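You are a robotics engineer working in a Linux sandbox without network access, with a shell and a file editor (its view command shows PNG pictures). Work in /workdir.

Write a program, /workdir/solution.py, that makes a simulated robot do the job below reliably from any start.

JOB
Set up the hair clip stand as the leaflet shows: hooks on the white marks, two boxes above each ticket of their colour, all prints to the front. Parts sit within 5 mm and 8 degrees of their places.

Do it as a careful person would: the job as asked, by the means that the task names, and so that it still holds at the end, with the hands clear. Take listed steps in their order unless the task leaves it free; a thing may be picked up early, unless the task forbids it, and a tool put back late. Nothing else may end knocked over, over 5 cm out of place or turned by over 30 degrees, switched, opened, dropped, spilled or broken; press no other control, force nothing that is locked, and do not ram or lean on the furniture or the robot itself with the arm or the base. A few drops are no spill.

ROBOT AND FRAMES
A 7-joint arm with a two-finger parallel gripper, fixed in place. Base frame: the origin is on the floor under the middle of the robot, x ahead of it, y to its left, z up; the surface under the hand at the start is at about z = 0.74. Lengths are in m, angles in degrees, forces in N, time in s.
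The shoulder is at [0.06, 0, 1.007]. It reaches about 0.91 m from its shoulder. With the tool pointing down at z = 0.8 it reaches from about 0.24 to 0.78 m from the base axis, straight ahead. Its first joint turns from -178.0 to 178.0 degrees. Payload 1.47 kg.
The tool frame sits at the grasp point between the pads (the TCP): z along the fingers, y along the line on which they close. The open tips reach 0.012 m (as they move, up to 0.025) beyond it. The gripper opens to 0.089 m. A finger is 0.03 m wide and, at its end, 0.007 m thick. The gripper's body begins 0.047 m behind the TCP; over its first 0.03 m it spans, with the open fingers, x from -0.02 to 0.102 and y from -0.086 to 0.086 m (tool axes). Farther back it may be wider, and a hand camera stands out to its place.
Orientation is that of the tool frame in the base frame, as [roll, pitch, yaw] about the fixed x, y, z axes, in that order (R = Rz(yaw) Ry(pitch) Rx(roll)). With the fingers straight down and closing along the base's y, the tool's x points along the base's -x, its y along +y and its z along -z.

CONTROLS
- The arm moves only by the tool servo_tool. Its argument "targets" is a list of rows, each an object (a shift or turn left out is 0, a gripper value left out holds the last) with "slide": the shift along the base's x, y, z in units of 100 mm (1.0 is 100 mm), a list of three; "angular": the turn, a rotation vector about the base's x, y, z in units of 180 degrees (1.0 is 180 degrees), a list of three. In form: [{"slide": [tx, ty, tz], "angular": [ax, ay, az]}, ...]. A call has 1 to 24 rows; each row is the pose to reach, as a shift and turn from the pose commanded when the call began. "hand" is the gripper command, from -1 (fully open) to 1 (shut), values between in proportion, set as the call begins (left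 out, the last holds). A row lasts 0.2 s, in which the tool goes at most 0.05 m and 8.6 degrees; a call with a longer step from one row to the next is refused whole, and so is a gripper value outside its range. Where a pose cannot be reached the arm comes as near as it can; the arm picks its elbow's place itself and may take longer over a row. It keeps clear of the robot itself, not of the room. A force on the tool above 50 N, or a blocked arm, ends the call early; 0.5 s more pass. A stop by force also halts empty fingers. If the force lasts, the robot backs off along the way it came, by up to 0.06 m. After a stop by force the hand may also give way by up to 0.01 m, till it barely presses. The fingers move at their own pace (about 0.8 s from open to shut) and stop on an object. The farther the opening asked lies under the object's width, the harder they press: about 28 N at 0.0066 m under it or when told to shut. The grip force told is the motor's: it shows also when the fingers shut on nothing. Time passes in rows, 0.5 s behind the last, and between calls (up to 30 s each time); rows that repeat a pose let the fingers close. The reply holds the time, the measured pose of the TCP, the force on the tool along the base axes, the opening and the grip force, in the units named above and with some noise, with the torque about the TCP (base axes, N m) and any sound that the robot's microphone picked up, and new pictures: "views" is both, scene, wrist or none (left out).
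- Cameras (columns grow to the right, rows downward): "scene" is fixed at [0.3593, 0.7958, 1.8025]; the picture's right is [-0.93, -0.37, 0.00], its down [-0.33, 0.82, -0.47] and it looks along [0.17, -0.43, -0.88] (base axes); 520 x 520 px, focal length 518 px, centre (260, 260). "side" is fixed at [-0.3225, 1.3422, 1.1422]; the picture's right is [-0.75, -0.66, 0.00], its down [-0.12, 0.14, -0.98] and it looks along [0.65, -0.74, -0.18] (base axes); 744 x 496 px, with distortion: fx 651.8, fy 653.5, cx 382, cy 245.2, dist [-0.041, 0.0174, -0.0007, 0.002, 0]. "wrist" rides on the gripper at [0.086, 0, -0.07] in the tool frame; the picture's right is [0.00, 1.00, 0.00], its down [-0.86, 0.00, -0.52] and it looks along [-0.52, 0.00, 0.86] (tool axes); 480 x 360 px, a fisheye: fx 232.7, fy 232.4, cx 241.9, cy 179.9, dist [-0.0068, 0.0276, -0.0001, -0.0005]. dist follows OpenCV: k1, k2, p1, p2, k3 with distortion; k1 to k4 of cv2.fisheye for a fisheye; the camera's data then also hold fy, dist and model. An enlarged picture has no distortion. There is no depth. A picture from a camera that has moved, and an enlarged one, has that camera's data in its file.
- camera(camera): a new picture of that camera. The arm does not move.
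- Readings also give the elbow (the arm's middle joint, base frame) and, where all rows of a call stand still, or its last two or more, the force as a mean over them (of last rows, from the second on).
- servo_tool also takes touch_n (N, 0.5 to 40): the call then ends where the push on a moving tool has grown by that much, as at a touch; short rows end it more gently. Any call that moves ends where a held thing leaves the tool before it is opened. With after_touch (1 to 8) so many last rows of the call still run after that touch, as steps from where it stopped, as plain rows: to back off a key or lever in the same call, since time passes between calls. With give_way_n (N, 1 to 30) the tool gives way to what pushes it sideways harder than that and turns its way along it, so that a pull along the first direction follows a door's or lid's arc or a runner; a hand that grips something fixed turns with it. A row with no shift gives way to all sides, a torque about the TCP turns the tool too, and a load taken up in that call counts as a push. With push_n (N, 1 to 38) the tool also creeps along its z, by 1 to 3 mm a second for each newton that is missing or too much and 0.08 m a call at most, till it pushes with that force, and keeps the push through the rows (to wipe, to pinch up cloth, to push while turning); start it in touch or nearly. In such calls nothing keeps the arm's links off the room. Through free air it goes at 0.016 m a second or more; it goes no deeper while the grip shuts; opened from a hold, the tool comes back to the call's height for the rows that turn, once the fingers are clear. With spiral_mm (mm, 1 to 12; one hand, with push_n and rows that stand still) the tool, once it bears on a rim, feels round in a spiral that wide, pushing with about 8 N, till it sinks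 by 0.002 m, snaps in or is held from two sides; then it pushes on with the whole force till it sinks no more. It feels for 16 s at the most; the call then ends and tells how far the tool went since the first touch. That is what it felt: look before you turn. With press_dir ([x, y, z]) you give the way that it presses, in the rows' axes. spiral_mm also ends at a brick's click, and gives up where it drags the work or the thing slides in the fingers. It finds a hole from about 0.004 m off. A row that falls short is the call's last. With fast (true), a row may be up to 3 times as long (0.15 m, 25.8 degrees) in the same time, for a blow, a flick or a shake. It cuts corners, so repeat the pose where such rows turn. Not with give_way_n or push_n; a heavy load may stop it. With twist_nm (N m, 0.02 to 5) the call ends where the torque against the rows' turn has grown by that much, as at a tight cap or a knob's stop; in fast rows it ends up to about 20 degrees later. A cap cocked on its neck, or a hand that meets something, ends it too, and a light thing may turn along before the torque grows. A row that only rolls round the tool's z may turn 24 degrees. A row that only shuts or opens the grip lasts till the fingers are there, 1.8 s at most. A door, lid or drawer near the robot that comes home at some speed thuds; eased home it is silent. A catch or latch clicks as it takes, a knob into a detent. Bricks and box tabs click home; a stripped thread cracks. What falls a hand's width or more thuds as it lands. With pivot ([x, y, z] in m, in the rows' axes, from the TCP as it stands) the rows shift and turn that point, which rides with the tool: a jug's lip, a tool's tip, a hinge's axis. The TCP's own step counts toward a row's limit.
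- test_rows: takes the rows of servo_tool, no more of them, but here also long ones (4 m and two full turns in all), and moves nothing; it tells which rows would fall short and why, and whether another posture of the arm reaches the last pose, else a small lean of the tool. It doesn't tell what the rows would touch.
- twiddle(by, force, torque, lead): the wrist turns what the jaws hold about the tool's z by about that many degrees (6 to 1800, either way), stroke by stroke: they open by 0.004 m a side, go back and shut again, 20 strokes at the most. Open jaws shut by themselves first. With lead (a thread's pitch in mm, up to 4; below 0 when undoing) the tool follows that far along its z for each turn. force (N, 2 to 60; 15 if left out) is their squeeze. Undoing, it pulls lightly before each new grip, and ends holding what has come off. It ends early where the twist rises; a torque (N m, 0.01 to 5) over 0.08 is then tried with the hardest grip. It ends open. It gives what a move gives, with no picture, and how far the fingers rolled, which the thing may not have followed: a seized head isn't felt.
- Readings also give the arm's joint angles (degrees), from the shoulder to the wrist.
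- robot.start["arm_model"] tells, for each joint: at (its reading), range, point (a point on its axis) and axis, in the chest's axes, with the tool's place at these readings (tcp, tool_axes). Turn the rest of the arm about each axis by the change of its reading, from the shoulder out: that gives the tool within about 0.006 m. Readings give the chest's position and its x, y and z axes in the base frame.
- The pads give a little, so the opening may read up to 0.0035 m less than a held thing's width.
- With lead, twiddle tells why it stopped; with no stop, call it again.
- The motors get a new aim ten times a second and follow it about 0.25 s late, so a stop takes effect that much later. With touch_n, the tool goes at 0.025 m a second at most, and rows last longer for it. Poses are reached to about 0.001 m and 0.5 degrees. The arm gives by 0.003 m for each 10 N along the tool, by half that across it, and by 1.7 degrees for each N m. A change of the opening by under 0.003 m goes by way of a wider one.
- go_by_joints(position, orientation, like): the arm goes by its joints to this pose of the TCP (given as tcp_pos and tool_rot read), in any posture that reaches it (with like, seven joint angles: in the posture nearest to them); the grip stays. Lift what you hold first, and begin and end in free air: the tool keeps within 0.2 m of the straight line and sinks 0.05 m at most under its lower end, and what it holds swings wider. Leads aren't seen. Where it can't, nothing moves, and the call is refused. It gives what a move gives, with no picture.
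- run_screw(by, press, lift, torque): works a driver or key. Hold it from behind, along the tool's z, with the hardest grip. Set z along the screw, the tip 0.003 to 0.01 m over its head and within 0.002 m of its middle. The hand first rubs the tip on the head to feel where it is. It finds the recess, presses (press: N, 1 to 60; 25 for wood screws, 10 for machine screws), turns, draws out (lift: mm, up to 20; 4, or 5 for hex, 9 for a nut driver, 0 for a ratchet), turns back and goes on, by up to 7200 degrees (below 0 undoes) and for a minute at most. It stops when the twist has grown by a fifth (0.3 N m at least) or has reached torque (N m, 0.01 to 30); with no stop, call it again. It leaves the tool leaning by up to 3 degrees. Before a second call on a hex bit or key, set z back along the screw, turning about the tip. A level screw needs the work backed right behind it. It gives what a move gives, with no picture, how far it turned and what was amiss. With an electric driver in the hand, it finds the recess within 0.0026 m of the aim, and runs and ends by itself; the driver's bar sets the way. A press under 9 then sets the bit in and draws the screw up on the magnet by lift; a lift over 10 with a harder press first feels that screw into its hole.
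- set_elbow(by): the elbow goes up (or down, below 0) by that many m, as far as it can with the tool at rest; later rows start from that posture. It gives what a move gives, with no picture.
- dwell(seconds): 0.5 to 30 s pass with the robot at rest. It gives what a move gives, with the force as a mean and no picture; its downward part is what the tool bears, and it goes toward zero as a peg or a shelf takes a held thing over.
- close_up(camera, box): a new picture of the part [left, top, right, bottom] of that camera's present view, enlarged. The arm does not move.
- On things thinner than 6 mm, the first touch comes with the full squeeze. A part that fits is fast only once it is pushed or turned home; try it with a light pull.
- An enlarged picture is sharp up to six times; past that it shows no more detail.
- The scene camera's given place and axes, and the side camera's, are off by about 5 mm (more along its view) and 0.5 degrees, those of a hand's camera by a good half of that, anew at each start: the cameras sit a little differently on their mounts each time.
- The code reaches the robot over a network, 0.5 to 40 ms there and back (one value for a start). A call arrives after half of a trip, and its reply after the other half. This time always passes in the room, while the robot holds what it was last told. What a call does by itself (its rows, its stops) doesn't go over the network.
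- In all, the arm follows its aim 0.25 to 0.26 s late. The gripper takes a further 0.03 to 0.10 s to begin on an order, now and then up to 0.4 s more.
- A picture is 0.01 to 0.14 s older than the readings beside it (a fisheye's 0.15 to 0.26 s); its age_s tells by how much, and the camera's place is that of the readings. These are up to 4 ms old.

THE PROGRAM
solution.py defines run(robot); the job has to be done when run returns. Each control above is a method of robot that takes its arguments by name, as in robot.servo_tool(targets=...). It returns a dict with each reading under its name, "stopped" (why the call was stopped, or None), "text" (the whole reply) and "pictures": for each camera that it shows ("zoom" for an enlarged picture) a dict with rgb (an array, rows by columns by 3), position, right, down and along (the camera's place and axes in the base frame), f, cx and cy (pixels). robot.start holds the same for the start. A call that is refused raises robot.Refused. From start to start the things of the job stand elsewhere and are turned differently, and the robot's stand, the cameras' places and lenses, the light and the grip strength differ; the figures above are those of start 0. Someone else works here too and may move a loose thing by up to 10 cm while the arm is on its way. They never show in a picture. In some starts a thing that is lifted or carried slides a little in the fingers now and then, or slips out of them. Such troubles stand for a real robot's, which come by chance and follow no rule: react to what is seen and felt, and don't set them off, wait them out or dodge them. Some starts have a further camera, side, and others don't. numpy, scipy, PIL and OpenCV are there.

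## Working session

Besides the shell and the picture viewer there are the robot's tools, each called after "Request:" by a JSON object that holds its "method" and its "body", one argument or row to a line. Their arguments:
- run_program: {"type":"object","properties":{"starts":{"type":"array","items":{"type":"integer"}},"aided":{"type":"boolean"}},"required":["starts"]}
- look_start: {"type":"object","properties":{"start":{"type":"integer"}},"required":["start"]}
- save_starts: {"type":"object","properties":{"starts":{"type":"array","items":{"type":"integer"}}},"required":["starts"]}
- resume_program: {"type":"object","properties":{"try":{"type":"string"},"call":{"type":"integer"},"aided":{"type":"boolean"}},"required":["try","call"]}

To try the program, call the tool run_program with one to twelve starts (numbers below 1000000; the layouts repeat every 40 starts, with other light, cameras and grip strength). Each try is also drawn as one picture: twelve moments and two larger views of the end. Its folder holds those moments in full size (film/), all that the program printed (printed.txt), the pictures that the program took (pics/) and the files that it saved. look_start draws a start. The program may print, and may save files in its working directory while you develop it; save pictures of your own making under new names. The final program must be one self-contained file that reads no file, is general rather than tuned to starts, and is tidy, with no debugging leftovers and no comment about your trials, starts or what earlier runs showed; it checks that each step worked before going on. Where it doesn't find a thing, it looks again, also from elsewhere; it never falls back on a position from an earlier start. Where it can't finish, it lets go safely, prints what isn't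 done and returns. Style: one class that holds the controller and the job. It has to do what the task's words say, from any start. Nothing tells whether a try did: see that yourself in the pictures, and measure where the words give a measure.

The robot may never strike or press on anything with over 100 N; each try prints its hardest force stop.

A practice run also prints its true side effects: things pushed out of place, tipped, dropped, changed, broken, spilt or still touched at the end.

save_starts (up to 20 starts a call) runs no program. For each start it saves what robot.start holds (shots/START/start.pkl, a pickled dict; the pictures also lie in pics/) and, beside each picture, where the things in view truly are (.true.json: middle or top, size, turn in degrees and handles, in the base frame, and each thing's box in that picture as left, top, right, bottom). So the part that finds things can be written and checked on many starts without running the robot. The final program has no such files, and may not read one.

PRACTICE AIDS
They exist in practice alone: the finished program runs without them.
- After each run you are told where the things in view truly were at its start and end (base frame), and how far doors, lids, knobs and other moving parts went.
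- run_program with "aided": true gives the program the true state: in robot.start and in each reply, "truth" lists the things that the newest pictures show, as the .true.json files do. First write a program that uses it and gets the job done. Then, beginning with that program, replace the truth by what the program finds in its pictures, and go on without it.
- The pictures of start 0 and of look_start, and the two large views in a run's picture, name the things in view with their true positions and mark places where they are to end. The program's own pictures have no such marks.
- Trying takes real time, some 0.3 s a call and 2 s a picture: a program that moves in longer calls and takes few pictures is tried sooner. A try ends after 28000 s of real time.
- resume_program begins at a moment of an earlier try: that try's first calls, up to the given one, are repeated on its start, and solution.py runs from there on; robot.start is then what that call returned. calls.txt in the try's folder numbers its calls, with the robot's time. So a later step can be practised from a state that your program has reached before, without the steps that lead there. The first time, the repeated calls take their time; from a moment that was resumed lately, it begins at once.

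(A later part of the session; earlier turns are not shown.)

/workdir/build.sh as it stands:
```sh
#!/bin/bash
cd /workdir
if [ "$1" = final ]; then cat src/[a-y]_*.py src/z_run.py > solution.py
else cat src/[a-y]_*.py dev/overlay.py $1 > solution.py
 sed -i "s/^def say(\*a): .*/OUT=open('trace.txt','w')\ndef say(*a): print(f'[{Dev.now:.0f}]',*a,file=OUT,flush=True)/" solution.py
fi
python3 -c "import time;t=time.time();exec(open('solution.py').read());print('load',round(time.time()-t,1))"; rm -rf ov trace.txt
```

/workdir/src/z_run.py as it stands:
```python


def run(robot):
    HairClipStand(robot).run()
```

```bash
cd /workdir && cat src/f_grips.py src/b_shapes.py; cat dev/overlay.py
```

```text
# ---------------------------------------------------------------- grips and routes

DOWN = turn('y', 180)
CLOSING = {'x': turn('z', 90) @ DOWN, 'y': DOWN, 'z': turn('x', 90) @ DOWN}


def make_grips(axis, face, gap, xs, ys, zs, pitches, rolls=(0,), cost=0.0):
    """Ways to pinch the block `face` of a part along one of its axes, with a cost for each.

    `hold` is the tool's pose in the held part. `reach` is its pose before the fingers close:
    with a roll, they stand askew and tip the part into line as they shut.
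    """
    width = np.ptp(face[:, 'xyz'.index(axis)])
    tip = fingertip(width)
    pad = np.array(list(itertools.product(np.arange(-14, 15, 2.0), [0], tip - np.arange(1, 36, 2.0))))
    holds, reaches, costs = [], [], []
    for point, pitch in itertools.product(itertools.product(xs, ys, zs), pitches):
        hold = shift(*point) @ CLOSING[axis] @ turn('y', pitch) @ shift(z=5 - tip)
        touching = apply(hold, pad)[inside(apply(hold, pad), face[None])[:, 0]]
        if len(touching) < 12:
            continue
        off_middle = np.linalg.norm((touching.mean(0) - face.mean(0))[:2])
        for roll, flip in itertools.product(rolls, (np.eye(4), turn('z', 180))):
            holds.append(hold @ flip)
            reaches.append(shift(*point) @ turn('x', roll) @ shift(*np.negative(point)) @ holds[-1])
            costs.append(cost + 100 / len(touching) + off_middle / 15 + abs(roll) / 5 + bool(roll))
    return Record(width=width, opening=width + 2 * gap, holds=np.array(holds), reaches=np.array(reaches),
                  costs=np.array(costs))


def all_round(grips, ends):
    """Grips made for a rod along y, spun round it in steps and set on the rod between these ends."""
    _, run, rise = ends[0] - ends[1]
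    frame = shift(*ends.mean(0)) @ turn('x', np.degrees(np.arctan2(rise, run)))
    spins = np.array([frame @ turn('y', angle) for angle in range(0, 360, 15)])[:, None]
    return Record(width=grips.width, opening=grips.opening, costs=np.tile(grips.costs, len(spins)),
                  holds=np.concatenate(spins @ grips.holds), reaches=np.concatenate(spins @ grips.reaches))


def gap_costs(gaps):
    """What it costs to pass things by so few mm."""
    return np.where(gaps > 1.2, 1.5 * np.maximum(0, 6 / np.maximum(gaps, 1) - 1), np.inf)


def lean_costs(poses):
    """What it costs to hold the tool other than straight down."""
    return 1.5 * np.arccos(np.clip(-poses[:, 2, 2], -1, 1)) ** 1.2


def both_ways(*values):
    return sorted({sign * value for value in values for sign in (1, -1)}, key=abs)


BAR, CLIP = block(-135, 135, -4, 4, -11, 11), block(-13, 13, -7.8, 7.8, -26, 0)
BOX, SIGN = block(-28, 28, -8, 8, 0, 72), block(-135, 135, -2, 2, 0, 62)
SHANK = block(-1.75, 1.75, -35, 35, -1.75, 1.75)
PITCHES, ANY_PITCH, ROLLS = both_ways(0, 10, 20, 30, 40, 50), range(0, 360, 10), range(-42, 43, 7)
GRIPS = {
    'bar': [make_grips('y', BAR, 7, both_ways(0, 20, 40), [0], (-3, 0, 3, 6, 9), PITCHES[:9], ROLLS),
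            make_grips('z', BAR, 4.5, both_ways(0, 20, 40), both_ways(3, 4, 5, 6.5, 8, 10, 12), [0],
                       [side + pitch for side in (0, 180) for pitch in PITCHES[:7]], both_ways(0, 12), cost=2)],
    'hook': [make_grips('y', CLIP, 5.5, both_ways(0, 4, 8), [0], (-9, -6, -3), PITCHES),
             make_grips('y', CLIP, 4, both_ways(3, 7, 11), [0], (-8, -4, 0), both_ways(50, 60, 70), cost=2)],
    'box': [make_grips('x', BOX, 6, [0], both_ways(0, 3, 6), (58, 64, 69), PITCHES),
            make_grips('x', BOX, 6, [0], both_ways(5, 7, 9, 11), (42, 54), both_ways(40, 50, 60, 70), cost=2)],
    'sign': [make_grips('y', SIGN, 8, both_ways(0, 20, 40), [0], (34, 44, 50), PITCHES)],
}
# Further grips, good enough for turning a part over or for fetching it nearer.
SPARE_GRIPS = {
    'bar': [make_grips('y', BAR, 7, both_ways(80, 115), [0], (-3, 0, 3, 6, 9), PITCHES, ROLLS)],
    'hook': [make_grips('y', CLIP, 4, both_ways(0, 5, 9, 13), [0], (0, -4, -9, -16, -22, -26), ANY_PITCH, cost=2),
             make_grips('x', CLIP, 4, [0], both_ways(0, 4, 8), (0, -4, -9, -16, -22, -26), ANY_PITCH, cost=3),
             all_round(make_grips('x', SHANK, 7, [0], (-20, 0, 14), (-1, 2), both_ways(0, 20, 40)), ROD[:2])],
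    'box': [make_grips('x', BOX, 6, [0], both_ways(0, 3, 5, 7, 9), (20, 36, 54), ANY_PITCH, cost=2),
            make_grips('y', BOX, 6, both_ways(0, 12, 22), [0], (12, 36, 60), ANY_PITCH, cost=2)],
    'sign': [],
}
RELEASE_GAP = 4.0
SET_DOWN_GAP = 6.0
BACK_OFF = 60.0
LIFTS = {'bar': 80, 'hook': 60, 'box': 110, 'sign': 70}
BAR_SEAT = shift(0, 30.3, 161)
HOOK_SEAT = shift(z=15)
SIGN_SEAT = shift(0, 55.2, 200)
ROWS = (-7.2, -30.2)
HOLE_PLAY = 4.2
INSPECTED = list(itertools.product((-110, 110), (-60, 45), (120, 180)))
APPROACHES = {'bar': ((-12, 65), (-2, 26), (0, 24)), 'hook': ((0, 48), (0, 32)), 'sign': ((0, 48), (0, 30))}
NUDGES = dict.fromkeys(APPROACHES, [(0, y, 0) for y in both_ways(0, 1.2, 2.4)])
NUDGES['box'] = [(0, 0, 0), (0, 0, -3), (0, 0, 3), (3, 0, 0), (-3, 0, 0)]
# A part that stops this near its place holds there by itself.
NEAR_ENOUGH = {'bar': 12, 'hook': 8, 'box': 8, 'sign': 16}


def lift_for(part):
    """How far a part is first lifted straight up: out of its holder, or just off what it has fallen on."""
    return LIFTS[part.kind] if part.pose[2, 2] > 0.95 else 30


def list_steps(tickets):
    """The leaflet's steps, in their order."""
    def step(name, kind, base=None, colour=None, **place):
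        return Record(name=name, kind=kind, base=base, colour=colour, part=None, trail=[], tries=0, **place)

    bar = step('bar', 'bar')
    hooks = [step(f'hook over the {tickets[x]} ticket', 'hook', bar, x=x) for x in sorted(MARKS, key=abs)]
    boxes = [step(f'{row} {tickets[hook.x]} box', 'box', hook, tickets[hook.x], y=y)
             for row, y in zip(('rear', 'front'), ROWS) for hook in hooks]
    return [bar, *hooks, *boxes, step('sign', 'sign')]


def seat_of(step, stand):
    """Where a step's part belongs, in the stand's frame."""
    if step.kind in ('bar', 'sign'):
        return BAR_SEAT if step.kind == 'bar' else SIGN_SEAT
    if step.kind == 'hook':
        bar = apply(invert(stand.pose), step.base.part.pose[:3, 3])
        return shift(bar[0] / 2 + step.x, bar[1], BAR_SEAT[2, 3]) @ HOOK_SEAT
    return on_rod(step, stand, step.y) @ shift(z=-HOLE_PLAY)


def on_rod(step, stand, y):
    """A box's pose in the stand's frame with its hole centred on its hook's rod, or ahead of it."""
    rod = apply(invert(stand.pose) @ step.base.part.pose, ROD)[::-1]
    return shift(np.interp(y, rod[:, 1], rod[:, 0]), y, np.interp(y, rod[:, 1], rod[:, 2]) - HOLE_Z)


def route_for(step, stand):
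    """The poses that a step's part passes through: waiting, lined up, on its way, and in its place."""
    seat = seat_of(step, stand)
    if step.kind == 'box':
        bend, tip = apply(invert(stand.pose) @ step.base.part.pose, ROD)[1:, 1]
        stops = [on_rod(step, stand, y) for y in (tip - 38, tip - 8, tip, bend, step.y)]
    else:
        stops = [shift(0, y, z) @ seat for y, z in APPROACHES[step.kind]]
    return [stand.pose @ stop for stop in stops + [seat]]


def likely_poses(step, stand):
    """Where a mounted part may be found: a long one may be in at one end only, a hanging one may have slid."""
    seat = stand.pose @ seat_of(step, stand)
    if step.kind in ('bar', 'sign'):
        return [seat] + [seat @ shift(z=9.5) @ turn('y', tilt) for tilt in both_ways(4)]
    along = stand.pose[:3, 0 if step.kind == 'hook' else 1]
    offsets = both_ways(0, 6, 12, 18, 24) + [-30, -36, -42, -48] * (step.kind == 'box')
    return [shift(*offset * along) @ blend(step.part.pose, seat, 0.25) for offset in offsets]


def misfit(step, stand):
    """How far a step's part is from its place: along what carries it and upward (mm), and turned (degrees)."""
    seat, pose = seat_of(step, stand), invert(stand.pose) @ step.part.pose
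    mark = np.zeros(3) if step.kind == 'hook' else step.part.shape.middle
    offset = apply(pose, mark) - apply(seat, mark)
    return offset[1 if step.kind == 'box' else 0], offset[2], difference(pose, seat)[1]


# ---------------------------------------------------------------- shapes

def fingertip(opening):
    """How far the fingertips reach beyond the TCP."""
    return np.sqrt(55 ** 2 - (opening / 2 - 9) ** 2) - 30


def hand_blocks(opening, stroke=0.0):
    """The gripper and its camera in the tool frame, with the room that the fingers sweep in a stroke."""
    pad, inner, tip = opening / 2, (opening - stroke) / 2, fingertip(opening - stroke)
    blocks = [block(-22, 22, -56, 56, -77, -47), block(-40, 40, -56, 56, -175, -77),
              block(-58, -25, -25, 25, -130, -75), block(68, 104, -17, 17, -98, -48),
              block(40, 85, -10, 10, -150, -88)]
    for side in (-1, 1):
        blocks += [block(-15, 15, side * inner, side * (pad + 7.5), tip - 12, tip),
                   block(-16, 16, side * inner, side * (pad + 12), tip - 38, tip - 12),
                   block(-18, 18, side * inner, side * (pad + 21), tip - 50, tip - 38),
                   block(-14, 14, side * inner, side * (pad + 42), -95, tip - 50)]
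    return np.array(blocks)


def inside(points, blocks, margin=0.0):
    """For each point and block, whether the point lies in the block."""
    return ((points[:, None] > blocks[:, 0] - margin) & (points[:, None] < blocks[:, 1] + margin)).all(2)


def make_shape(painted, mirror=(), lines=(), rods=(), unseen=()):
    """A part's model: coloured blocks, and points along the edges that a picture can show.

    mirror lists blocks that are there on both sides of x = 0, rods are (from, to, radius),
    and unseen blocks count for collisions only.
    """
    painted = list(painted) + [(colour, np.sort(b * [side, 1, 1], axis=0)) for colour, b in mirror for side in (-1, 1)]
    blocks = np.array([b for _, b in painted])
    segments = [(a, b, 0, 'line') for a, b in lines]
    segments += [(a, b, side * radius, 'rod') for a, b, radius in rods for side in (-1, 1)]
    for corners in blocks:
        corners = np.array(list(itertools.product(*corners.T)))
        segments += [(corners[i], corners[i | bit], 0, 'block') for i in range(8) for bit in (1, 2, 4) if not i & bit]
    edges = []
    for a, b, radius, sort in segments:
        span = np.subtract(b, a, dtype=float)
        count = int(np.ceil(1.5 * np.sqrt(np.linalg.norm(span))))
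        points = a + (np.arange(count)[:, None] + 0.5) / count * span
        if sort == 'block':
            across = 0.3 * np.eye(3)[span == 0]
            filled = sum(inside(points + np.dot(signs, across), blocks).any(1).astype(int)
                         for signs in itertools.product((-1, 1), repeat=2))
            points = points[(filled % 2 == 1) & (np.linalg.norm(span) > 2.5)]
        edges += [np.r_[point, unit(span), radius, sort == 'line' and a[1] == b[1]] for point in points]
    edges, body = np.array(edges), np.array(list(blocks) + list(unseen))
    middle = (edges[:, :3].min(0) + edges[:, :3].max(0)) / 2
    return Record(blocks=blocks, colours=[colour for colour, _ in painted], body=body, rods=rods,
                  middle=middle, points=edges[:, :3], tangents=edges[:, 3:6], radii=edges[:, 6],
                  on_face=edges[:, 7] > 0)


def ring(radius, y, z):
    points = [(radius * np.cos(a), y, z + radius * np.sin(a)) for a in np.linspace(0, 2 * np.pi, 17)]
    return list(zip(points, points[1:]))


def band(x):
    corners = [(x, -4, -11), (x, -4, 11), (x, 4, 11), (x, 4, -11)]
    return list(zip(corners, corners[1:] + corners[:1]))


NUMBERS = itertools.count()
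MARKS = (-85.0, 0.0, 85.0)
ROD = np.array([(0, -8, -22.8), (0, -78.2, -13.8), (0, -88.8, -9.5)])
HOLE_Z = 88.2

# Every part's front is its -y side. The bar's origin is its middle, a hook's the top of
# its clip, and every other part's the middle of its foot.
SHAPES = {
    'stand': make_shape(
        [('white', block(-150, 150, -70, 75, 0, 10)), ('red', block(-150, 150, -75, -70, 0, 35.7))],
        mirror=[('white', b) for b in (
            block(122.5, 143.2, 34.8, 65.7, 10, 200), block(122.5, 143.2, 46.2, 52.6, 200, 219.5),
            block(122.5, 143.2, 57.8, 65.7, 200, 219.5), block(136.6, 143.2, 52.6, 57.8, 200, 219.5),
            block(122.5, 143.2, 20.4, 34.8, 142.3, 150), block(122.5, 143.2, 20.4, 25.8, 150, 168),
            block(136.6, 143.2, 25.8, 34.8, 150, 168))]),
    'bar': make_shape(
        [('white', block(-4, 4, -4, 4, -11, 11))],
        mirror=[('black', block(4, 81, -4, 4, -11, 11)), ('white', block(81, 89, -4, 4, -11, 11)),
                ('black', block(89, 135, -4, 4, -11, 11))],
        lines=[line for x in MARKS for side in (-4, 4) for line in band(x + side)]),
    'hook': make_shape(
        [('white', block(-13, 13, -7.8, 7.8, -4, 0)), (None, block(-13, 13, -7.8, -4.2, -28.2, -4)),
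         (None, block(-13, 13, 4.2, 7.8, -26.2, -4))],
        rods=[(a, b, 1.75) for a, b in zip(ROD, ROD[1:])],
        unseen=[block(-2, 2, -28, -8, -24, -18), block(-2, 2, -60, -28, -21.5, -14), block(-2, 2, -90, -60, -17.5, -8.5)]),
    'box': make_shape([('own', block(-28, 28, -8, 8, 0, 72)), ('own', block(-28, 28, -1, 1, 72, 100.8))],
                      lines=ring(6.1, -1, HOLE_Z) + ring(6.1, 1, HOLE_Z)),
    'sign': make_shape([('sign', block(-135, 135, -2, 2, 0, 62))]),
    'bar holder': make_shape([('brown', block(-141, 141, -18.5, 18.5, 0, 10))]),
    'hook holder': make_shape([('brown', block(-85, 85, -50, 30, 0, 8)), (None, block(-85, 85, -4, 4, 8, 45))]),
    'carton': make_shape([('brown', block(-33.5, 33.5, -133, 133, 0, 32))]),
    'sign holder': make_shape([('brown', block(-141, 141, -16.5, 16.5, 0, 20))]),
    'leaflet': make_shape([('white', block(-220, 220, -15, 15, 0, 4))],
                          unseen=[block(-230, 230, 21 * k - 22, 150, 0, 47 * (k + 1)) for k in range(6)]),
}


def new_part(kind, pose, colour=None):
    return Record(number=next(NUMBERS), kind=kind, shape=SHAPES[kind], pose=pose, colour=colour,
                  mounted=False, astray=False, came_from=pose)


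def middle_of(part):
    return apply(part.pose, part.shape.middle)




# ================= development overlay
import pickle, time, os, traceback
exec(open('/workdir/dev/data.py').read())
LOG=[]; TRUTH={}
_fit=fit_edges; _ev=print_evidence; _print=print
def say(*a): print(f'[{Dev.now:.0f}]',*a,flush=True)
def print(*a,**k):
    if 'file' not in k: say('PRINT',*a)
    if not str(a[0]).startswith('Not done'): _print(*a,**k)
def true_err(p):
    c=[x for x in Dev.truth if NAMES.get(x['name'],x['name'])==p.kind]
    if not c: return ''
    m=middle_of(p); x=min(c,key=lambda x:np.linalg.norm(np.multiply(x['centre'],1000)-m))
    return f"ERR {np.round(p.pose[:3,:3].T@(m-np.multiply(x['centre'],1000)),1)} y{x['yaw']:.0f} t{x['tilt']:.0f}"
def print_evidence(views,part,parts):
    e=_ev(views,part,parts)
    if e: say('  print',part.kind,f'{e:.2f}')
    return e
def fit_edges(parts,views,slack,others=(),**kw):
    before=[p.pose for p in parts]; m=_fit(parts,views,slack,others,**kw)
    if not Dev.quiet:
        for p,b in zip(parts,before):
            d=to_step(invert(b)@p.pose); say('  fit',brief(p),'d',np.round(d[:3],1),np.round(np.degrees(d[3:]),1),'v',[v.n for v in views][:3],true_err(p))
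        LOG.append(('fit',[v.n for v in views],[(p.kind,p.pose,p.colour) for p in parts],[(p.kind,p.pose,p.colour) for p in others],[v.camera for v in views],before))
    return m
class Spy:
    def __init__(s,robot): s.r=robot; s.calls=0; s.start=robot.start; s.Refused=robot.Refused
    def __getattr__(s,n):
        f=getattr(s.r,n)
        def g(**k):
            s.calls+=1; r=f(**k)
            if r.get('truth') and n!='close_up':
                old=Dev.all_truth; Dev.truth=r['truth']
                for x in r['truth']:
                    if not any(y['name']==x['name'] and np.linalg.norm(np.subtract(y['centre'],x['centre']))<0.004 for y in old):
                        old.append(x)
                        if Dev.surveyed and not(Dev.job.held and NAMES.get(x['name'])==Dev.job.held.kind and np.linalg.norm(np.subtract(x['centre'],r['tcp_pos']))<0.09): say('  TRUTH new',x['name'],x['centre'],x['yaw'],x['tilt'])
            return r
        return g
class Dev(HairClipStand):
    now=0; quiet=False; views=[]; truth=[]; all_truth=[]; surveyed=False
    def note(s,r):
        Dev.now=r['time_s']; s.force=r['contact_force']; s.torque=r['torque']
        if r['stopped']: say('  stopped:',r['stopped'][:50],r['contact_force'],'at',r['tcp_pos'],'call',s.robot.calls)
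        for l in r['text'].split('\n'):
            if 'sound' in l or 'heard' in l: say('  ',l)
        return super().note(r)
    def survey(s,*a):
        super().survey(*a); Dev.surveyed=True; say('tickets',[t.colour for t in s.steps[4:7]])
    def wrist_view(s,pic):
        v=super().wrist_view(pic); v.n=len(Dev.views); Dev.views.append(Record(**vars(v))); return v
    def find(s,views,kind,*a,**k):
        Dev.quiet=True; t=time.time()
        try: out=super().find(views,kind,*a,**k)
        finally: Dev.quiet=False
        for p in out: say('found',brief(p),f'c={p.score:.2f}','v',views[0].n,true_err(p))
        if not out: say('found no',kind)
        LOG.append(('find',[v.n for v in views],[(p.kind,p.pose,p.colour) for p in out],[(p.kind,p.pose,p.colour,p.mounted) for p in s.parts],[v.camera for v in views]))
        return out
    def jump(s,pose,q):
        q0=s.joints; super().jump(pose,q); e=to_step(invert(pose)@s.tool)
        if np.abs(s.joints-q).max()>20 or np.linalg.norm(e[:3])>2: say('  jump',np.round(q),'got',np.round(s.joints),'err',np.round(e[:3],1),np.round(np.degrees(e[3:]),2))
    def trim(s):
        a=s.tool[:3,3]-s.aim[:3,3]; super().trim(); b=s.tool[:3,3]-s.aim[:3,3]
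        if np.any(a!=b): say('  trim',np.round(a,1),np.round(b,1))
    def slide(s,poses,touch=None,**k):
        r=super().slide(poses,touch,**k)
        if touch:
            F=s.stand.pose[:3,:3].T; say('  slide touch' if r else '  slide free','end-goal',np.round(F@(s.tool[:3,3]-poses[-1][:3,3]),1),'F',np.round(F@s.force,1),'T',np.round(F@s.torque,2))
        return r
    def set_opening(s,o):
        super().set_opening(o)
        if o==0: say('  grip',round(s.opening,1),'F',s.force)
    def hover(s,part,*a,**k):
        say('== hover',brief(part),'call',s.robot.calls); p=super().hover(part,*a,**k)
        say('plan',f'cost {p.cost:.1f}',np.round(p.reach[:3,3]),np.round(p.reach[:3,2],2),np.round(p.joints)); return p
    def inspect(s):
        Dev.quiet=True; n=len(Dev.views)
        try: super().inspect()
        finally: Dev.quiet=False
        st=[t for t in s.steps if t.part]
        LOG.append(('fit',list(range(n,len(Dev.views))),[(t.part.kind,t.part.pose,t.part.colour) for t in st],[('stand',s.stand.pose,None)],[v.camera for v in Dev.views[n:]]))
        say('  inspect v',n,f'stand {s.stand.support:.2f}',' | '.join(f"{t.kind[:2]} {' '.join(f'{x:.1f}' for x in misfit(t,s.stand))} s{100*t.part.support:.0f}" for t in st))
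        if Dev.truth: say('   errs',' '.join(true_err(t.part)[4:] for t in st))
    def travel(s,pose,q):
        s.margins=[]; 
        try: super().travel(pose,q)
        finally:
            if s.margins and (s.margins[-1][1]<1 or len(s.margins)>1): say(f'  way margin {s.margins[-1][1]:.2f} stops {len(s.margins[-1][0])} leads {len(s.margins)-1}')
    def clearest(s,ways):
        r=super().clearest(ways); s.margins.append(r); return r
    def find_fallen(s,views,kind,colour,centre):
        Dev.quiet=True
        try: out=super().find_fallen(views,kind,colour,centre)
        finally: Dev.quiet=False
        say('fallen',*([brief(out[0]),f'c={out[0].score:.2f}',true_err(out[0])] if out else ['no',kind]),'v',views[0].n,len(views))
        LOG.append(('fallen',[v.n for v in views],[(p.kind,p.pose,p.colour) for p in out],[(p.kind,p.pose,p.colour,p.mounted) for p in s.parts],[v.camera for v in views],(kind,colour,centre),list(Dev.truth)))
        return out
    def adjust(s,step): say('== ADJUST',step.kind); super().adjust(step)
    def regrip(s,part,route): say('== REGRIP',brief(part)); super().regrip(part,route)
def run(robot):
    t=time.time(); job=Dev.job=Dev(Spy(robot))
    try: job.run()
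    except Exception: say(traceback.format_exc()); _print('CRASH',traceback.format_exc()[-200:])
    _print('DONE',f'{Dev.now:.0f}s',' '.join(f'{t.kind[0]}{t.tries}' for t in job.steps))
    say('mount',np.round(to_step(job.mount_error)*[1,1,1,1e3,1e3,1e3],1),f'real {time.time()-t:.0f}s')
    for v in Dev.views: v.rgb=cv2.imencode('.jpg',v.rgb,[cv2.IMWRITE_JPEG_QUALITY,95,cv2.IMWRITE_JPEG_SAMPLING_FACTOR,cv2.IMWRITE_JPEG_SAMPLING_FACTOR_444])[1]
    pickle.dump(dict(views=Dev.views,log=LOG,table=job.table,table_rgb=job.table_rgb,mount=job.mount_error,parts=[(p.kind,p.pose,p.colour) for p in job.parts],mounted=[p.mounted for p in job.parts],arm=job.arm,truth=Dev.all_truth),open('log.pkl','wb'))
```

```bash
cd /workdir && ./build.sh
```

```text
load 1.4
```

Request:
{"method": "run_program", "body": {
  "starts": [1,5,12,25],
  "aided": true
}}

```text
start 1: the program ran to its end; ended at 562 s after 389 calls; force stops 0; side effects: none; picture: runs/020_start1/film.png
truly, at the start (base frame, m): peg stand middle [0.585, 0.154, 0.85], turned -81.0 degrees; hook bar middle [0.508, 0.55, 0.751], turned -1.0 degrees; header sign middle [0.524, -0.259, 0.775], turned 173.0 degrees; bar hook middle [0.423, 0.379, 0.752], turned -8.0 degrees; hair clip box middle [0.55, -0.077, 0.794], turned -94.0 degrees; hair clip box middle [0.682, -0.087, 0.794], turned -94.0 degrees; bar hook middle [0.487, 0.406, 0.773], turned -14.0 degrees; hair clip box middle [0.506, -0.074, 0.794], turned -94.0 degrees; hair clip box middle [0.638, -0.084, 0.794], turned -94.0 degrees; bar hook middle [0.54, 0.392, 0.773], turned -14.0 degrees; hair clip box middle [0.594, -0.08, 0.794], turned -94.0 degrees; hair clip box middle [0.725, -0.09, 0.794], turned -94.0 degrees
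truly, at the end (base frame, m): peg stand middle [0.585, 0.154, 0.85], turned -81.0 degrees; hook bar middle [0.615, 0.158, 0.901], turned -81.0 degrees; header sign middle [0.64, 0.161, 0.971], turned -81.0 degrees; bar hook middle [0.575, 0.151, 0.898], turned -81.0 degrees; hair clip box middle [0.542, 0.232, 0.854], turned -81.0 degrees; hair clip box middle [0.565, 0.236, 0.853], turned -81.0 degrees; bar hook middle [0.589, 0.067, 0.898], turned -81.0 degrees; hair clip box middle [0.555, 0.148, 0.854], turned -81.0 degrees; hair clip box middle [0.578, 0.152, 0.853], turned -81.0 degrees; bar hook middle [0.562, 0.235, 0.898], turned -81.0 degrees; hair clip box middle [0.569, 0.064, 0.854], turned -81.0 degrees; hair clip box middle [0.592, 0.068, 0.853], turned -81.0 degrees; slotted carton middle [0.615, -0.082, 0.756], turned -94.0 degrees
the box cannot be placed as it is held
DONE 562s b1 h1 h1 h1 b1 b1 b2 b1 b1 b1 s1

start 5: the program ran to its end; ended at 851 s after 581 calls; force stops 0; side effects: none; picture: runs/020_start5/film.png
truly, at the start (base frame, m): peg stand middle [0.506, 0.274, 0.85], turned -162.0 degrees; hook bar middle [0.37, 0.74, 0.751], turned -173.0 degrees; header sign middle [0.372, -0.112, 0.775], turned 178.0 degrees; bar hook middle [0.273, 0.515, 0.773], turned 10.0 degrees; hair clip box middle [0.421, 0.046, 0.794], turned -108.0 degrees; hair clip box middle [0.546, 0.005, 0.794], turned -108.0 degrees; bar hook middle [0.327, 0.524, 0.773], turned 10.0 degrees; hair clip box middle [0.379, 0.06, 0.794], turned -108.0 degrees; hair clip box middle [0.505, 0.019, 0.794], turned -108.0 degrees; bar hook middle [0.421, 0.553, 0.752], turned 89.0 degrees; hair clip box middle [0.463, 0.032, 0.794],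 turned -108.0 degrees; hair clip box middle [0.588, -0.009, 0.794], turned -108.0 degrees; slotted carton middle [0.484, 0.026, 0.756], turned -108.0 degrees
truly, at the end (base frame, m): peg stand middle [0.506, 0.274, 0.85], turned -162.0 degrees; hook bar middle [0.516, 0.246, 0.901], turned -162.0 degrees; header sign middle [0.523, 0.221, 0.971], turned -162.0 degrees; bar hook middle [0.583, 0.31, 0.898], turned -162.0 degrees; hair clip box middle [0.577, 0.328, 0.854], turned -162.0 degrees; hair clip box middle [0.584, 0.306, 0.853], turned -162.0 degrees; bar hook middle [0.421, 0.257, 0.898], turned -162.0 degrees; hair clip box middle [0.502, 0.281, 0.853], turned -163.0 degrees; hair clip box middle [0.496, 0.302, 0.854], turned -162.0 degrees; bar hook middle [0.502, 0.283, 0.898], turned -162.0 degrees; hair clip box middle [0.422, 0.254, 0.853], turned -162.0 degrees; hair clip box middle [0.416, 0.275, 0.854], turned -158.0 degrees; slotted carton middle [0.484, 0.026, 0.756], turned -108.0 degrees
the box did not go in
the box slipped out of the fingers
the box slipped out of the fingers
there is no way to grip the box
there is no way to grip the box
there is no way to grip the box
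DONE 851s b1 h1 h1 h1 b2 b2 b6 b3 b1 b1 s1

start 12: the program ran to its end; ended at 629 s after 437 calls; force stops 0; side effects: none; picture: runs/020_start12/film.png
truly, at the start (base frame, m): peg stand middle [0.525, 0.159, 0.85], turned -137.0 degrees; hook bar middle [0.419, 0.554, 0.755], turned 3.0 degrees; header sign middle [0.438, -0.305, 0.775], turned -155.0 degrees; bar hook middle [0.372, 0.419, 0.773], turned 7.0 degrees; hair clip box middle [0.364, -0.123, 0.794], turned -96.0 degrees; hair clip box middle [0.496, -0.137, 0.794], turned -96.0 degrees; bar hook middle [0.427, 0.425, 0.773], turned 7.0 degrees; hair clip box middle [0.321, -0.119, 0.794], turned -96.0 degrees; hair clip box middle [0.452, -0.132, 0.794], turned -96.0 degrees; bar hook middle [0.482, 0.431, 0.773], turned 7.0 degrees; hair clip box middle [0.408, -0.128, 0.794], turned -96.0 degrees; hair clip box middle [0.539, -0.141, 0.794], turned -96.0 degrees; slotted carton middle [0.43, -0.13, 0.756], turned -96.0 degrees; sign holder middle [0.438, -0.305, 0.75], turned 25.0 degrees
truly, at the end (base frame, m): peg stand middle [0.525, 0.159, 0.85], turned -137.0 degrees; hook bar middle [0.545, 0.136, 0.901], turned 43.0 degrees; header sign middle [0.563, 0.118, 0.971], turned -137.0 degrees; bar hook middle [0.517, 0.165, 0.898], turned -137.0 degrees; hair clip box middle [0.582, 0.221, 0.853], turned -137.0 degrees; hair clip box middle [0.566, 0.239, 0.854], turned -137.0 degrees; bar hook middle [0.58, 0.224, 0.898], turned -137.0 degrees; hair clip box middle [0.504, 0.179, 0.854], turned -137.0 degrees; hair clip box middle [0.519, 0.164, 0.853], turned -137.0 degrees; bar hook middle [0.455, 0.108, 0.898], turned -137.0 degrees; hair clip box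 middle [0.456, 0.107, 0.853], turned -137.0 degrees; hair clip box middle [0.442, 0.122, 0.854], turned -137.0 degrees; slotted carton middle [0.429, -0.13, 0.756], turned -96.0 degrees
there is no way to grip the box
there is no way to grip the box
DONE 629s b1 h1 h1 h1 b2 b1 b5 b1 b1 b1 s1

start 25: the program ran to its end; ended at 674 s after 458 calls; force stops 0; side effects: none; picture: runs/020_start25/film.png
truly, at the start (base frame, m): peg stand middle [0.568, 0.306, 0.85], turned 83.0 degrees; hook bar middle [0.159, 0.53, 0.755], turned 40.0 degrees; header sign middle [0.781, -0.042, 0.775], turned -119.0 degrees; bar hook middle [0.214, 0.379, 0.773], turned 7.0 degrees; hair clip box middle [0.592, 0.011, 0.794], turned -47.0 degrees; hair clip box middle [0.689, 0.101, 0.794], turned -47.0 degrees; bar hook middle [0.269, 0.386, 0.773], turned 7.0 degrees; hair clip box middle [0.56, -0.019, 0.794], turned -47.0 degrees; hair clip box middle [0.656, 0.071, 0.794], turned -47.0 degrees; bar hook middle [0.323, 0.393, 0.773], turned 7.0 degrees; hair clip box middle [0.624, 0.041, 0.794], turned -47.0 degrees; hair clip box middle [0.721, 0.131, 0.794], turned -47.0 degrees; bar holder middle [0.159, 0.53, 0.745], turned 40.0 degrees; hook holder middle [0.265, 0.416, 0.762], turned 7.0 degrees
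truly, at the end (base frame, m): peg stand middle [0.568, 0.306, 0.85], turned 83.0 degrees; hook bar middle [0.538, 0.309, 0.901], turned -97.0 degrees; header sign middle [0.514, 0.313, 0.971], turned 83.0 degrees; bar hook middle [0.589, 0.389, 0.898], turned 83.0 degrees; hair clip box middle [0.587, 0.217, 0.854], turned 83.0 degrees; hair clip box middle [0.563, 0.22, 0.853], turned 82.0 degrees; bar hook middle [0.568, 0.219, 0.898], turned 83.0 degrees; hair clip box middle [0.599, 0.301, 0.854], turned 83.0 degrees; hair clip box middle [0.574, 0.304, 0.853], turned 83.0 degrees; bar hook middle [0.578, 0.304, 0.898], turned 83.0 degrees; hair clip box middle [0.585, 0.389, 0.853], turned 83.0 degrees; hair clip box middle [0.607, 0.387, 0.854], turned 83.0 degrees; slotted carton middle [0.64, 0.055, 0.756], turned -47.0 degrees
the bar slipped out of the fingers
a move was refused: it found no way there; nothing moved
there is no place to set the bar down
there is no place to set the bar down
the bar slipped out of the fingers
DONE 674s b3 h1 h1 h1 b1 b1 b1 b1 b1 b1 s1
```

```bash
cd /workdir; ls runs | tail -5; cat runs/020_start5/trace.txt | cut -c1-220 | grep -v "^\[[0-9]*\]   trim" | sed -n 1,400p | grep -n "PRINT\|==\|inspect\|stopped\|fallen\|sound" | cut -c1-260
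```

```text
019_start5
020_start1
020_start12
020_start25
020_start5
32:[86] == hover bar [369.2 741.3 750.6] [  -0.     0.  -173.3] s=0.80/957 call 41
42:[126]   inspect v 25 stand 0.78 ba -0.4 0.1 0.1 s76
44:[126] == hover hook [420.5 552.2 754.3] [16.4 -0.4 88.6] s=0.85/334 call 70
54:[158]   inspect v 37 stand 0.80 ba -0.4 0.1 0.1 s76 | ho 1.6 -0.2 2.1 s34
56:[158] == hover hook [271.9 514.7 775.5] [ 0.1 -0.1  9.4] s=0.80/318 call 94
66:[192]   inspect v 47 stand 0.80 ba -0.4 0.1 0.1 s76 | ho 1.7 -0.0 2.6 s79 | ho 0.4 -0.3 1.0 s76
68:[192] == hover hook [326.1 523.7 775.4] [-0.1 -0.8  9.3] s=0.80/362 call 119
78:[226]   inspect v 57 stand 0.80 ba -0.4 0.1 0.1 s76 | ho 1.8 0.2 3.8 s77 | ho 0.5 -0.2 3.4 s82 | ho 1.1 -0.1 3.5 s81
80:[226] == hover box/purple [378.3  59.7 794.4] [   0.    -0.4 -108. ] s=0.82/400 call 144
91:[270]   inspect v 67 stand 0.80 ba -0.4 0.1 0.1 s76 | ho 1.7 -0.0 4.6 s80 | ho 0.2 -0.4 4.0 s84 | ho 1.1 -0.1 4.0 s83 | bo 1.8 0.2 0.8 s79
93:[270] == hover box/pink [546.2   4.3 794.9] [   0.2   -0.3 -108.4] s=0.80/353 call 174
105:[312]   inspect v 77 stand 0.80 ba -0.4 0.1 0.1 s76 | ho 1.7 -0.1 4.7 s80 | ho 0.4 -0.2 4.3 s82 | ho 1.1 -0.2 3.9 s79 | bo 1.7 0.1 1.2 s76 | bo 3.5 0.3 1.4 s76
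107:[312] == ADJUST box
108:[312] == hover box/pink [585.3 303.8 852.9] [   1.2   -0.7 -161.7] s=0.76/494 call 206
115:[338]   inspect v 83 stand 0.79 ba -0.4 0.1 0.1 s76 | ho 1.6 -0.0 4.5 s79 | ho 0.3 -0.4 4.2 s81 | ho 1.2 -0.1 4.0 s82 | bo 1.6 -0.1 1.2 s76 | bo -0.2 -0.4 0.7 s76
117:[338] == hover box/orange [462.3  32.1 794.6] [   0.    -0.2 -108.1] s=0.85/388 call 226
128:[382]   inspect v 93 stand 0.80 ba -0.4 0.1 0.1 s76 | ho 1.8 -0.0 4.6 s81 | ho 0.4 -0.4 4.5 s82 | ho 1.2 -0.0 4.0 s79 | bo 1.7 0.0 0.9 s76 | bo -0.3 -0.0 0.3 s78 | bo 2.3 -0.8 1.5 s34
130:[382] == ADJUST box
131:[382] == hover box/orange [422.7 251.6 852.4] [   1.5    0.  -161.8] s=0.34/540 call 255
139:[412]   inspect v 99 stand 0.79 ba -0.4 0.1 0.1 s76 | ho 1.6 -0.2 4.6 s79 | ho 0.4 -0.4 4.2 s83 | ho 1.2 -0.2 4.1 s79 | bo 1.6 0.1 1.1 s80 | bo -0.2 -0.0 0.3 s78 | bo -1.4 -0.1 1.3 s80
141:[412] == hover box/purple [504.  19. 796.] [  -1.1   -0.8 -108.1] s=0.66/437 call 281
152:[436]   stopped: stopped in row 6: the force on the tool changed by [-0.6, -0.1, 0.2] at [0.4831, 0.3364, 0.8832] call 301
154:[440]   stopped: stopped in row 6: the force on the tool changed by [-0.9, 2.4, -0.4] at [0.4839, 0.3361, 0.8837] call 304
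156:[443]   stopped: stopped in row 6: the force on the tool changed by [-0.1, 0.8, -0.6] at [0.4842, 0.3366, 0.8833] call 307
158:[448]   stopped: stopped in row 6: the force on the tool changed by [0.6, 0.8, 0.1] at [0.4833, 0.3363, 0.884] call 311
160:[452]   stopped: stopped in row 6: the force on the tool changed by [0.1, 1.4, -0.6] at [0.4846, 0.3367, 0.8834] call 314
162:[454] PRINT the box did not go in
164:[456]   stopped: the held thing left the tool; the commanded pose i [0.9, 0.9, 0.4] at [0.4738, 0.4102, 0.9018] call 317
166:[456] PRINT the box slipped out of the fingers
167:[464]   inspect v 109 stand 0.81 ba -0.4 0.1 0.1 s76 | ho 1.7 -0.3 4.5 s78 | ho 0.5 -1.2 4.1 s84 | ho 1.3 -0.2 4.2 s84 | bo 1.5 0.1 1.2 s82 | bo -0.3 -0.1 0.4 s81 | bo -1.7 -0.9 1.0 s82
170:[479] fallen box/purple [454.2 422.1 748.4] [-89.2  -0.9  23.3] s=0.89/434 c=0.78 ERR [ 0.2 -0.4 -0. ] y-157 t90 v 113 3
172:[498] fallen box/purple [454.1 422.  748.1] [  89.9    0.2 -156.8] s=0.84/1097 c=0.86 ERR [-0.1  0.1 -0.1] y-157 t90 v 113 7
175:[498] == REGRIP box/purple [454.1 422.  748.1] [  89.9    0.2 -156.8] s=0.84/1097
176:[498] == hover box/purple [454.1 422.  748.1] [  89.9    0.2 -156.8] s=0.84/1097 call 338
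181:[530]   stopped: stopped in row 6: the force on the tool changed by [0.3, 0.1, 0.2] at [0.4674, 0.4906, 0.7963] call 357
186:[545] == hover box/purple [488.4 489.9 791.6] [ 0.2 -0.5 90.8] s=0.77/522 call 367
192:[563]   stopped: the held thing left the tool; the commanded pose i [0.0, -0.4, 0.9] at [0.4774, 0.3825, 1.0104] call 377
194:[563] PRINT the box slipped out of the fingers
196:[574]   inspect v 127 stand 0.80 ba -0.4 0.1 0.1 s76 | ho 1.8 -0.1 4.6 s80 | ho 0.3 -0.7 4.2 s81 | ho 1.2 -0.1 4.1 s86 | bo 1.5 0.0 1.1 s80 | bo -0.2 0.2 0.5 s78 | bo -1.5 -0.7 0.8 s80
200:[590] == hover box/purple [489.1 432.7 792.5] [ -0.2   0.4 -44. ] s=0.78/414 call 391
213:[630]   inspect v 142 stand 0.81 ba -0.4 0.1 0.1 s76 | ho 1.7 -0.1 4.7 s83 | ho 0.2 -0.4 4.4 s79 | ho 1.1 -0.2 4.0 s83 | bo 7.7 -0.4 0.9 s37 | bo -0.4 0.2 0.2 s79 | bo -1.8 0.0 0.9 s76 | bo 0.3 0.4 0.9 s84
215:[630] == ADJUST box
216:[630] == hover box/purple [504.7 272.7 852.2] [  -0.8   -0.1 -161.4] s=0.37/588 call 419
224:[660]   inspect v 148 stand 0.81 ba -0.4 0.1 0.1 s76 | ho 1.9 0.2 4.8 s82 | ho 0.6 -0.3 4.4 s85 | ho 1.2 0.2 4.0 s81 | bo -0.8 0.5 1.8 s81 | bo -0.2 -0.6 0.4 s76 | bo -1.5 -1.2 0.8 s76 | bo 0.3 0.5 0.9 s89
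226:[660] == hover box/pink [420.7  46.7 794.2] [   0.2    0.8 -107.9] s=0.82/426 call 444
237:[700]   inspect v 158 stand 0.79 ba -0.4 0.1 0.1 s76 | ho 1.6 -0.2 4.7 s81 | ho 0.3 -0.3 4.4 s81 | ho 1.0 -0.2 3.9 s80 | bo -0.9 0.7 1.7 s81 | bo 1.1 0.4 0.9 s81 | bo -1.7 -0.8 0.7 s77 | bo 0.3 0.2 1.2 s86 | bo 1.1 -0.8 
239:[700] == hover box/orange [588.2  -9.4 795. ] [   0.4    0.3 -108.3] s=0.84/352 call 475
250:[743]   inspect v 168 stand 0.81 ba -0.4 0.1 0.1 s76 | ho 1.9 0.1 4.7 s81 | ho 0.5 -0.3 4.5 s84 | ho 1.2 0.2 4.0 s78 | bo -0.9 0.3 1.6 s81 | bo 1.0 0.2 1.0 s81 | bo 5.7 -1.5 0.8 s30 | bo 0.2 0.3 1.0 s85 | bo 0.9 -0.8 1.0
252:[743] == ADJUST box
253:[743] == hover box/orange [423.5 248.3 851.8] [   0.2    0.8 -161.8] s=0.30/529 call 503
254:[743] PRINT there is no way to grip the box
256:[755]   inspect v 172 stand 0.80 ba -0.4 0.1 0.1 s76 | ho 1.7 -0.4 4.7 s83 | ho 0.3 -0.7 4.3 s82 | ho 1.2 -0.2 4.1 s76 | bo -0.9 0.3 2.0 s84 | bo 1.0 0.5 0.9 s82 | bo 5.5 -1.6 0.8 s31 | bo 0.2 0.5 0.9 s85 | bo 0.9 -0.3 1
258:[755] == ADJUST box
259:[755] == hover box/orange [423.4 248.4 851.3] [  -0.     0.7 -161.9] s=0.31/473 call 511
260:[755] PRINT there is no way to grip the box
262:[766]   inspect v 176 stand 0.80 ba -0.4 0.1 0.1 s76 | ho 1.7 -0.4 4.8 s80 | ho 0.2 -0.6 4.4 s82 | ho 1.2 -0.3 3.9 s81 | bo -0.9 0.5 2.0 s79 | bo 1.0 1.1 1.0 s75 | bo 5.7 -1.7 0.7 s29 | bo 0.3 0.5 0.9 s83 | bo 1.1 -0.7 0
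264:[766] == ADJUST box
265:[766] == hover box/orange [423.7 247.9 851.2] [   0.3    0.6 -161.7] s=0.29/491 call 519
266:[766] PRINT there is no way to grip the box
268:[778]   inspect v 180 stand 0.79 ba -0.4 0.1 0.1 s76 | ho 1.6 -0.2 4.7 s79 | ho 0.3 -0.4 4.4 s81 | ho 1.1 -0.2 3.9 s78 | bo -0.9 1.1 1.8 s77 | bo 1.0 1.1 1.0 s76 | bo 5.9 -1.6 1.0 s33 | bo 0.3 0.5 0.9 s81 | bo 1.0 -0.9 1
270:[778] == ADJUST box
271:[778] == hover box/orange [423.6 248.1 851.4] [   0.6    0.7 -161.9] s=0.33/497 call 527
278:[810]   inspect v 186 stand 0.80 ba -0.4 0.1 0.1 s76 | ho 1.8 0.0 4.7 s82 | ho 0.4 -0.5 4.4 s81 | ho 1.2 0.1 4.1 s77 | bo -0.8 0.7 1.5 s81 | bo 1.0 1.3 0.9 s80 | bo 0.3 -1.3 0.7 s77 | bo 0.3 0.4 1.0 s89 | bo 0.9 -0.6 1.1
280:[810] == hover sign [ 371.8 -112.2  775.3] [  0.6  -0.  178.2] s=0.98/213 call 548
289:[837]   stopped: stopped in row 7: the force on the tool changed by [0.3, -0.2, 0.1] at [0.5237, 0.2215, 0.9989] call 569
291:[851]   inspect v 196 stand 0.80 ba -0.4 0.1 0.1 s76 | ho 1.8 -0.1 4.5 s81 | ho 0.4 -0.2 4.3 s84 | ho 1.1 -0.2 4.0 s77 | bo -1.2 1.2 1.7 s78 | bo 1.1 0.9 1.0 s83 | bo 0.2 0.9 0.3 s79 | bo 0.1 0.7 1.0 s84 | bo 0.7 0.6 1.3
```

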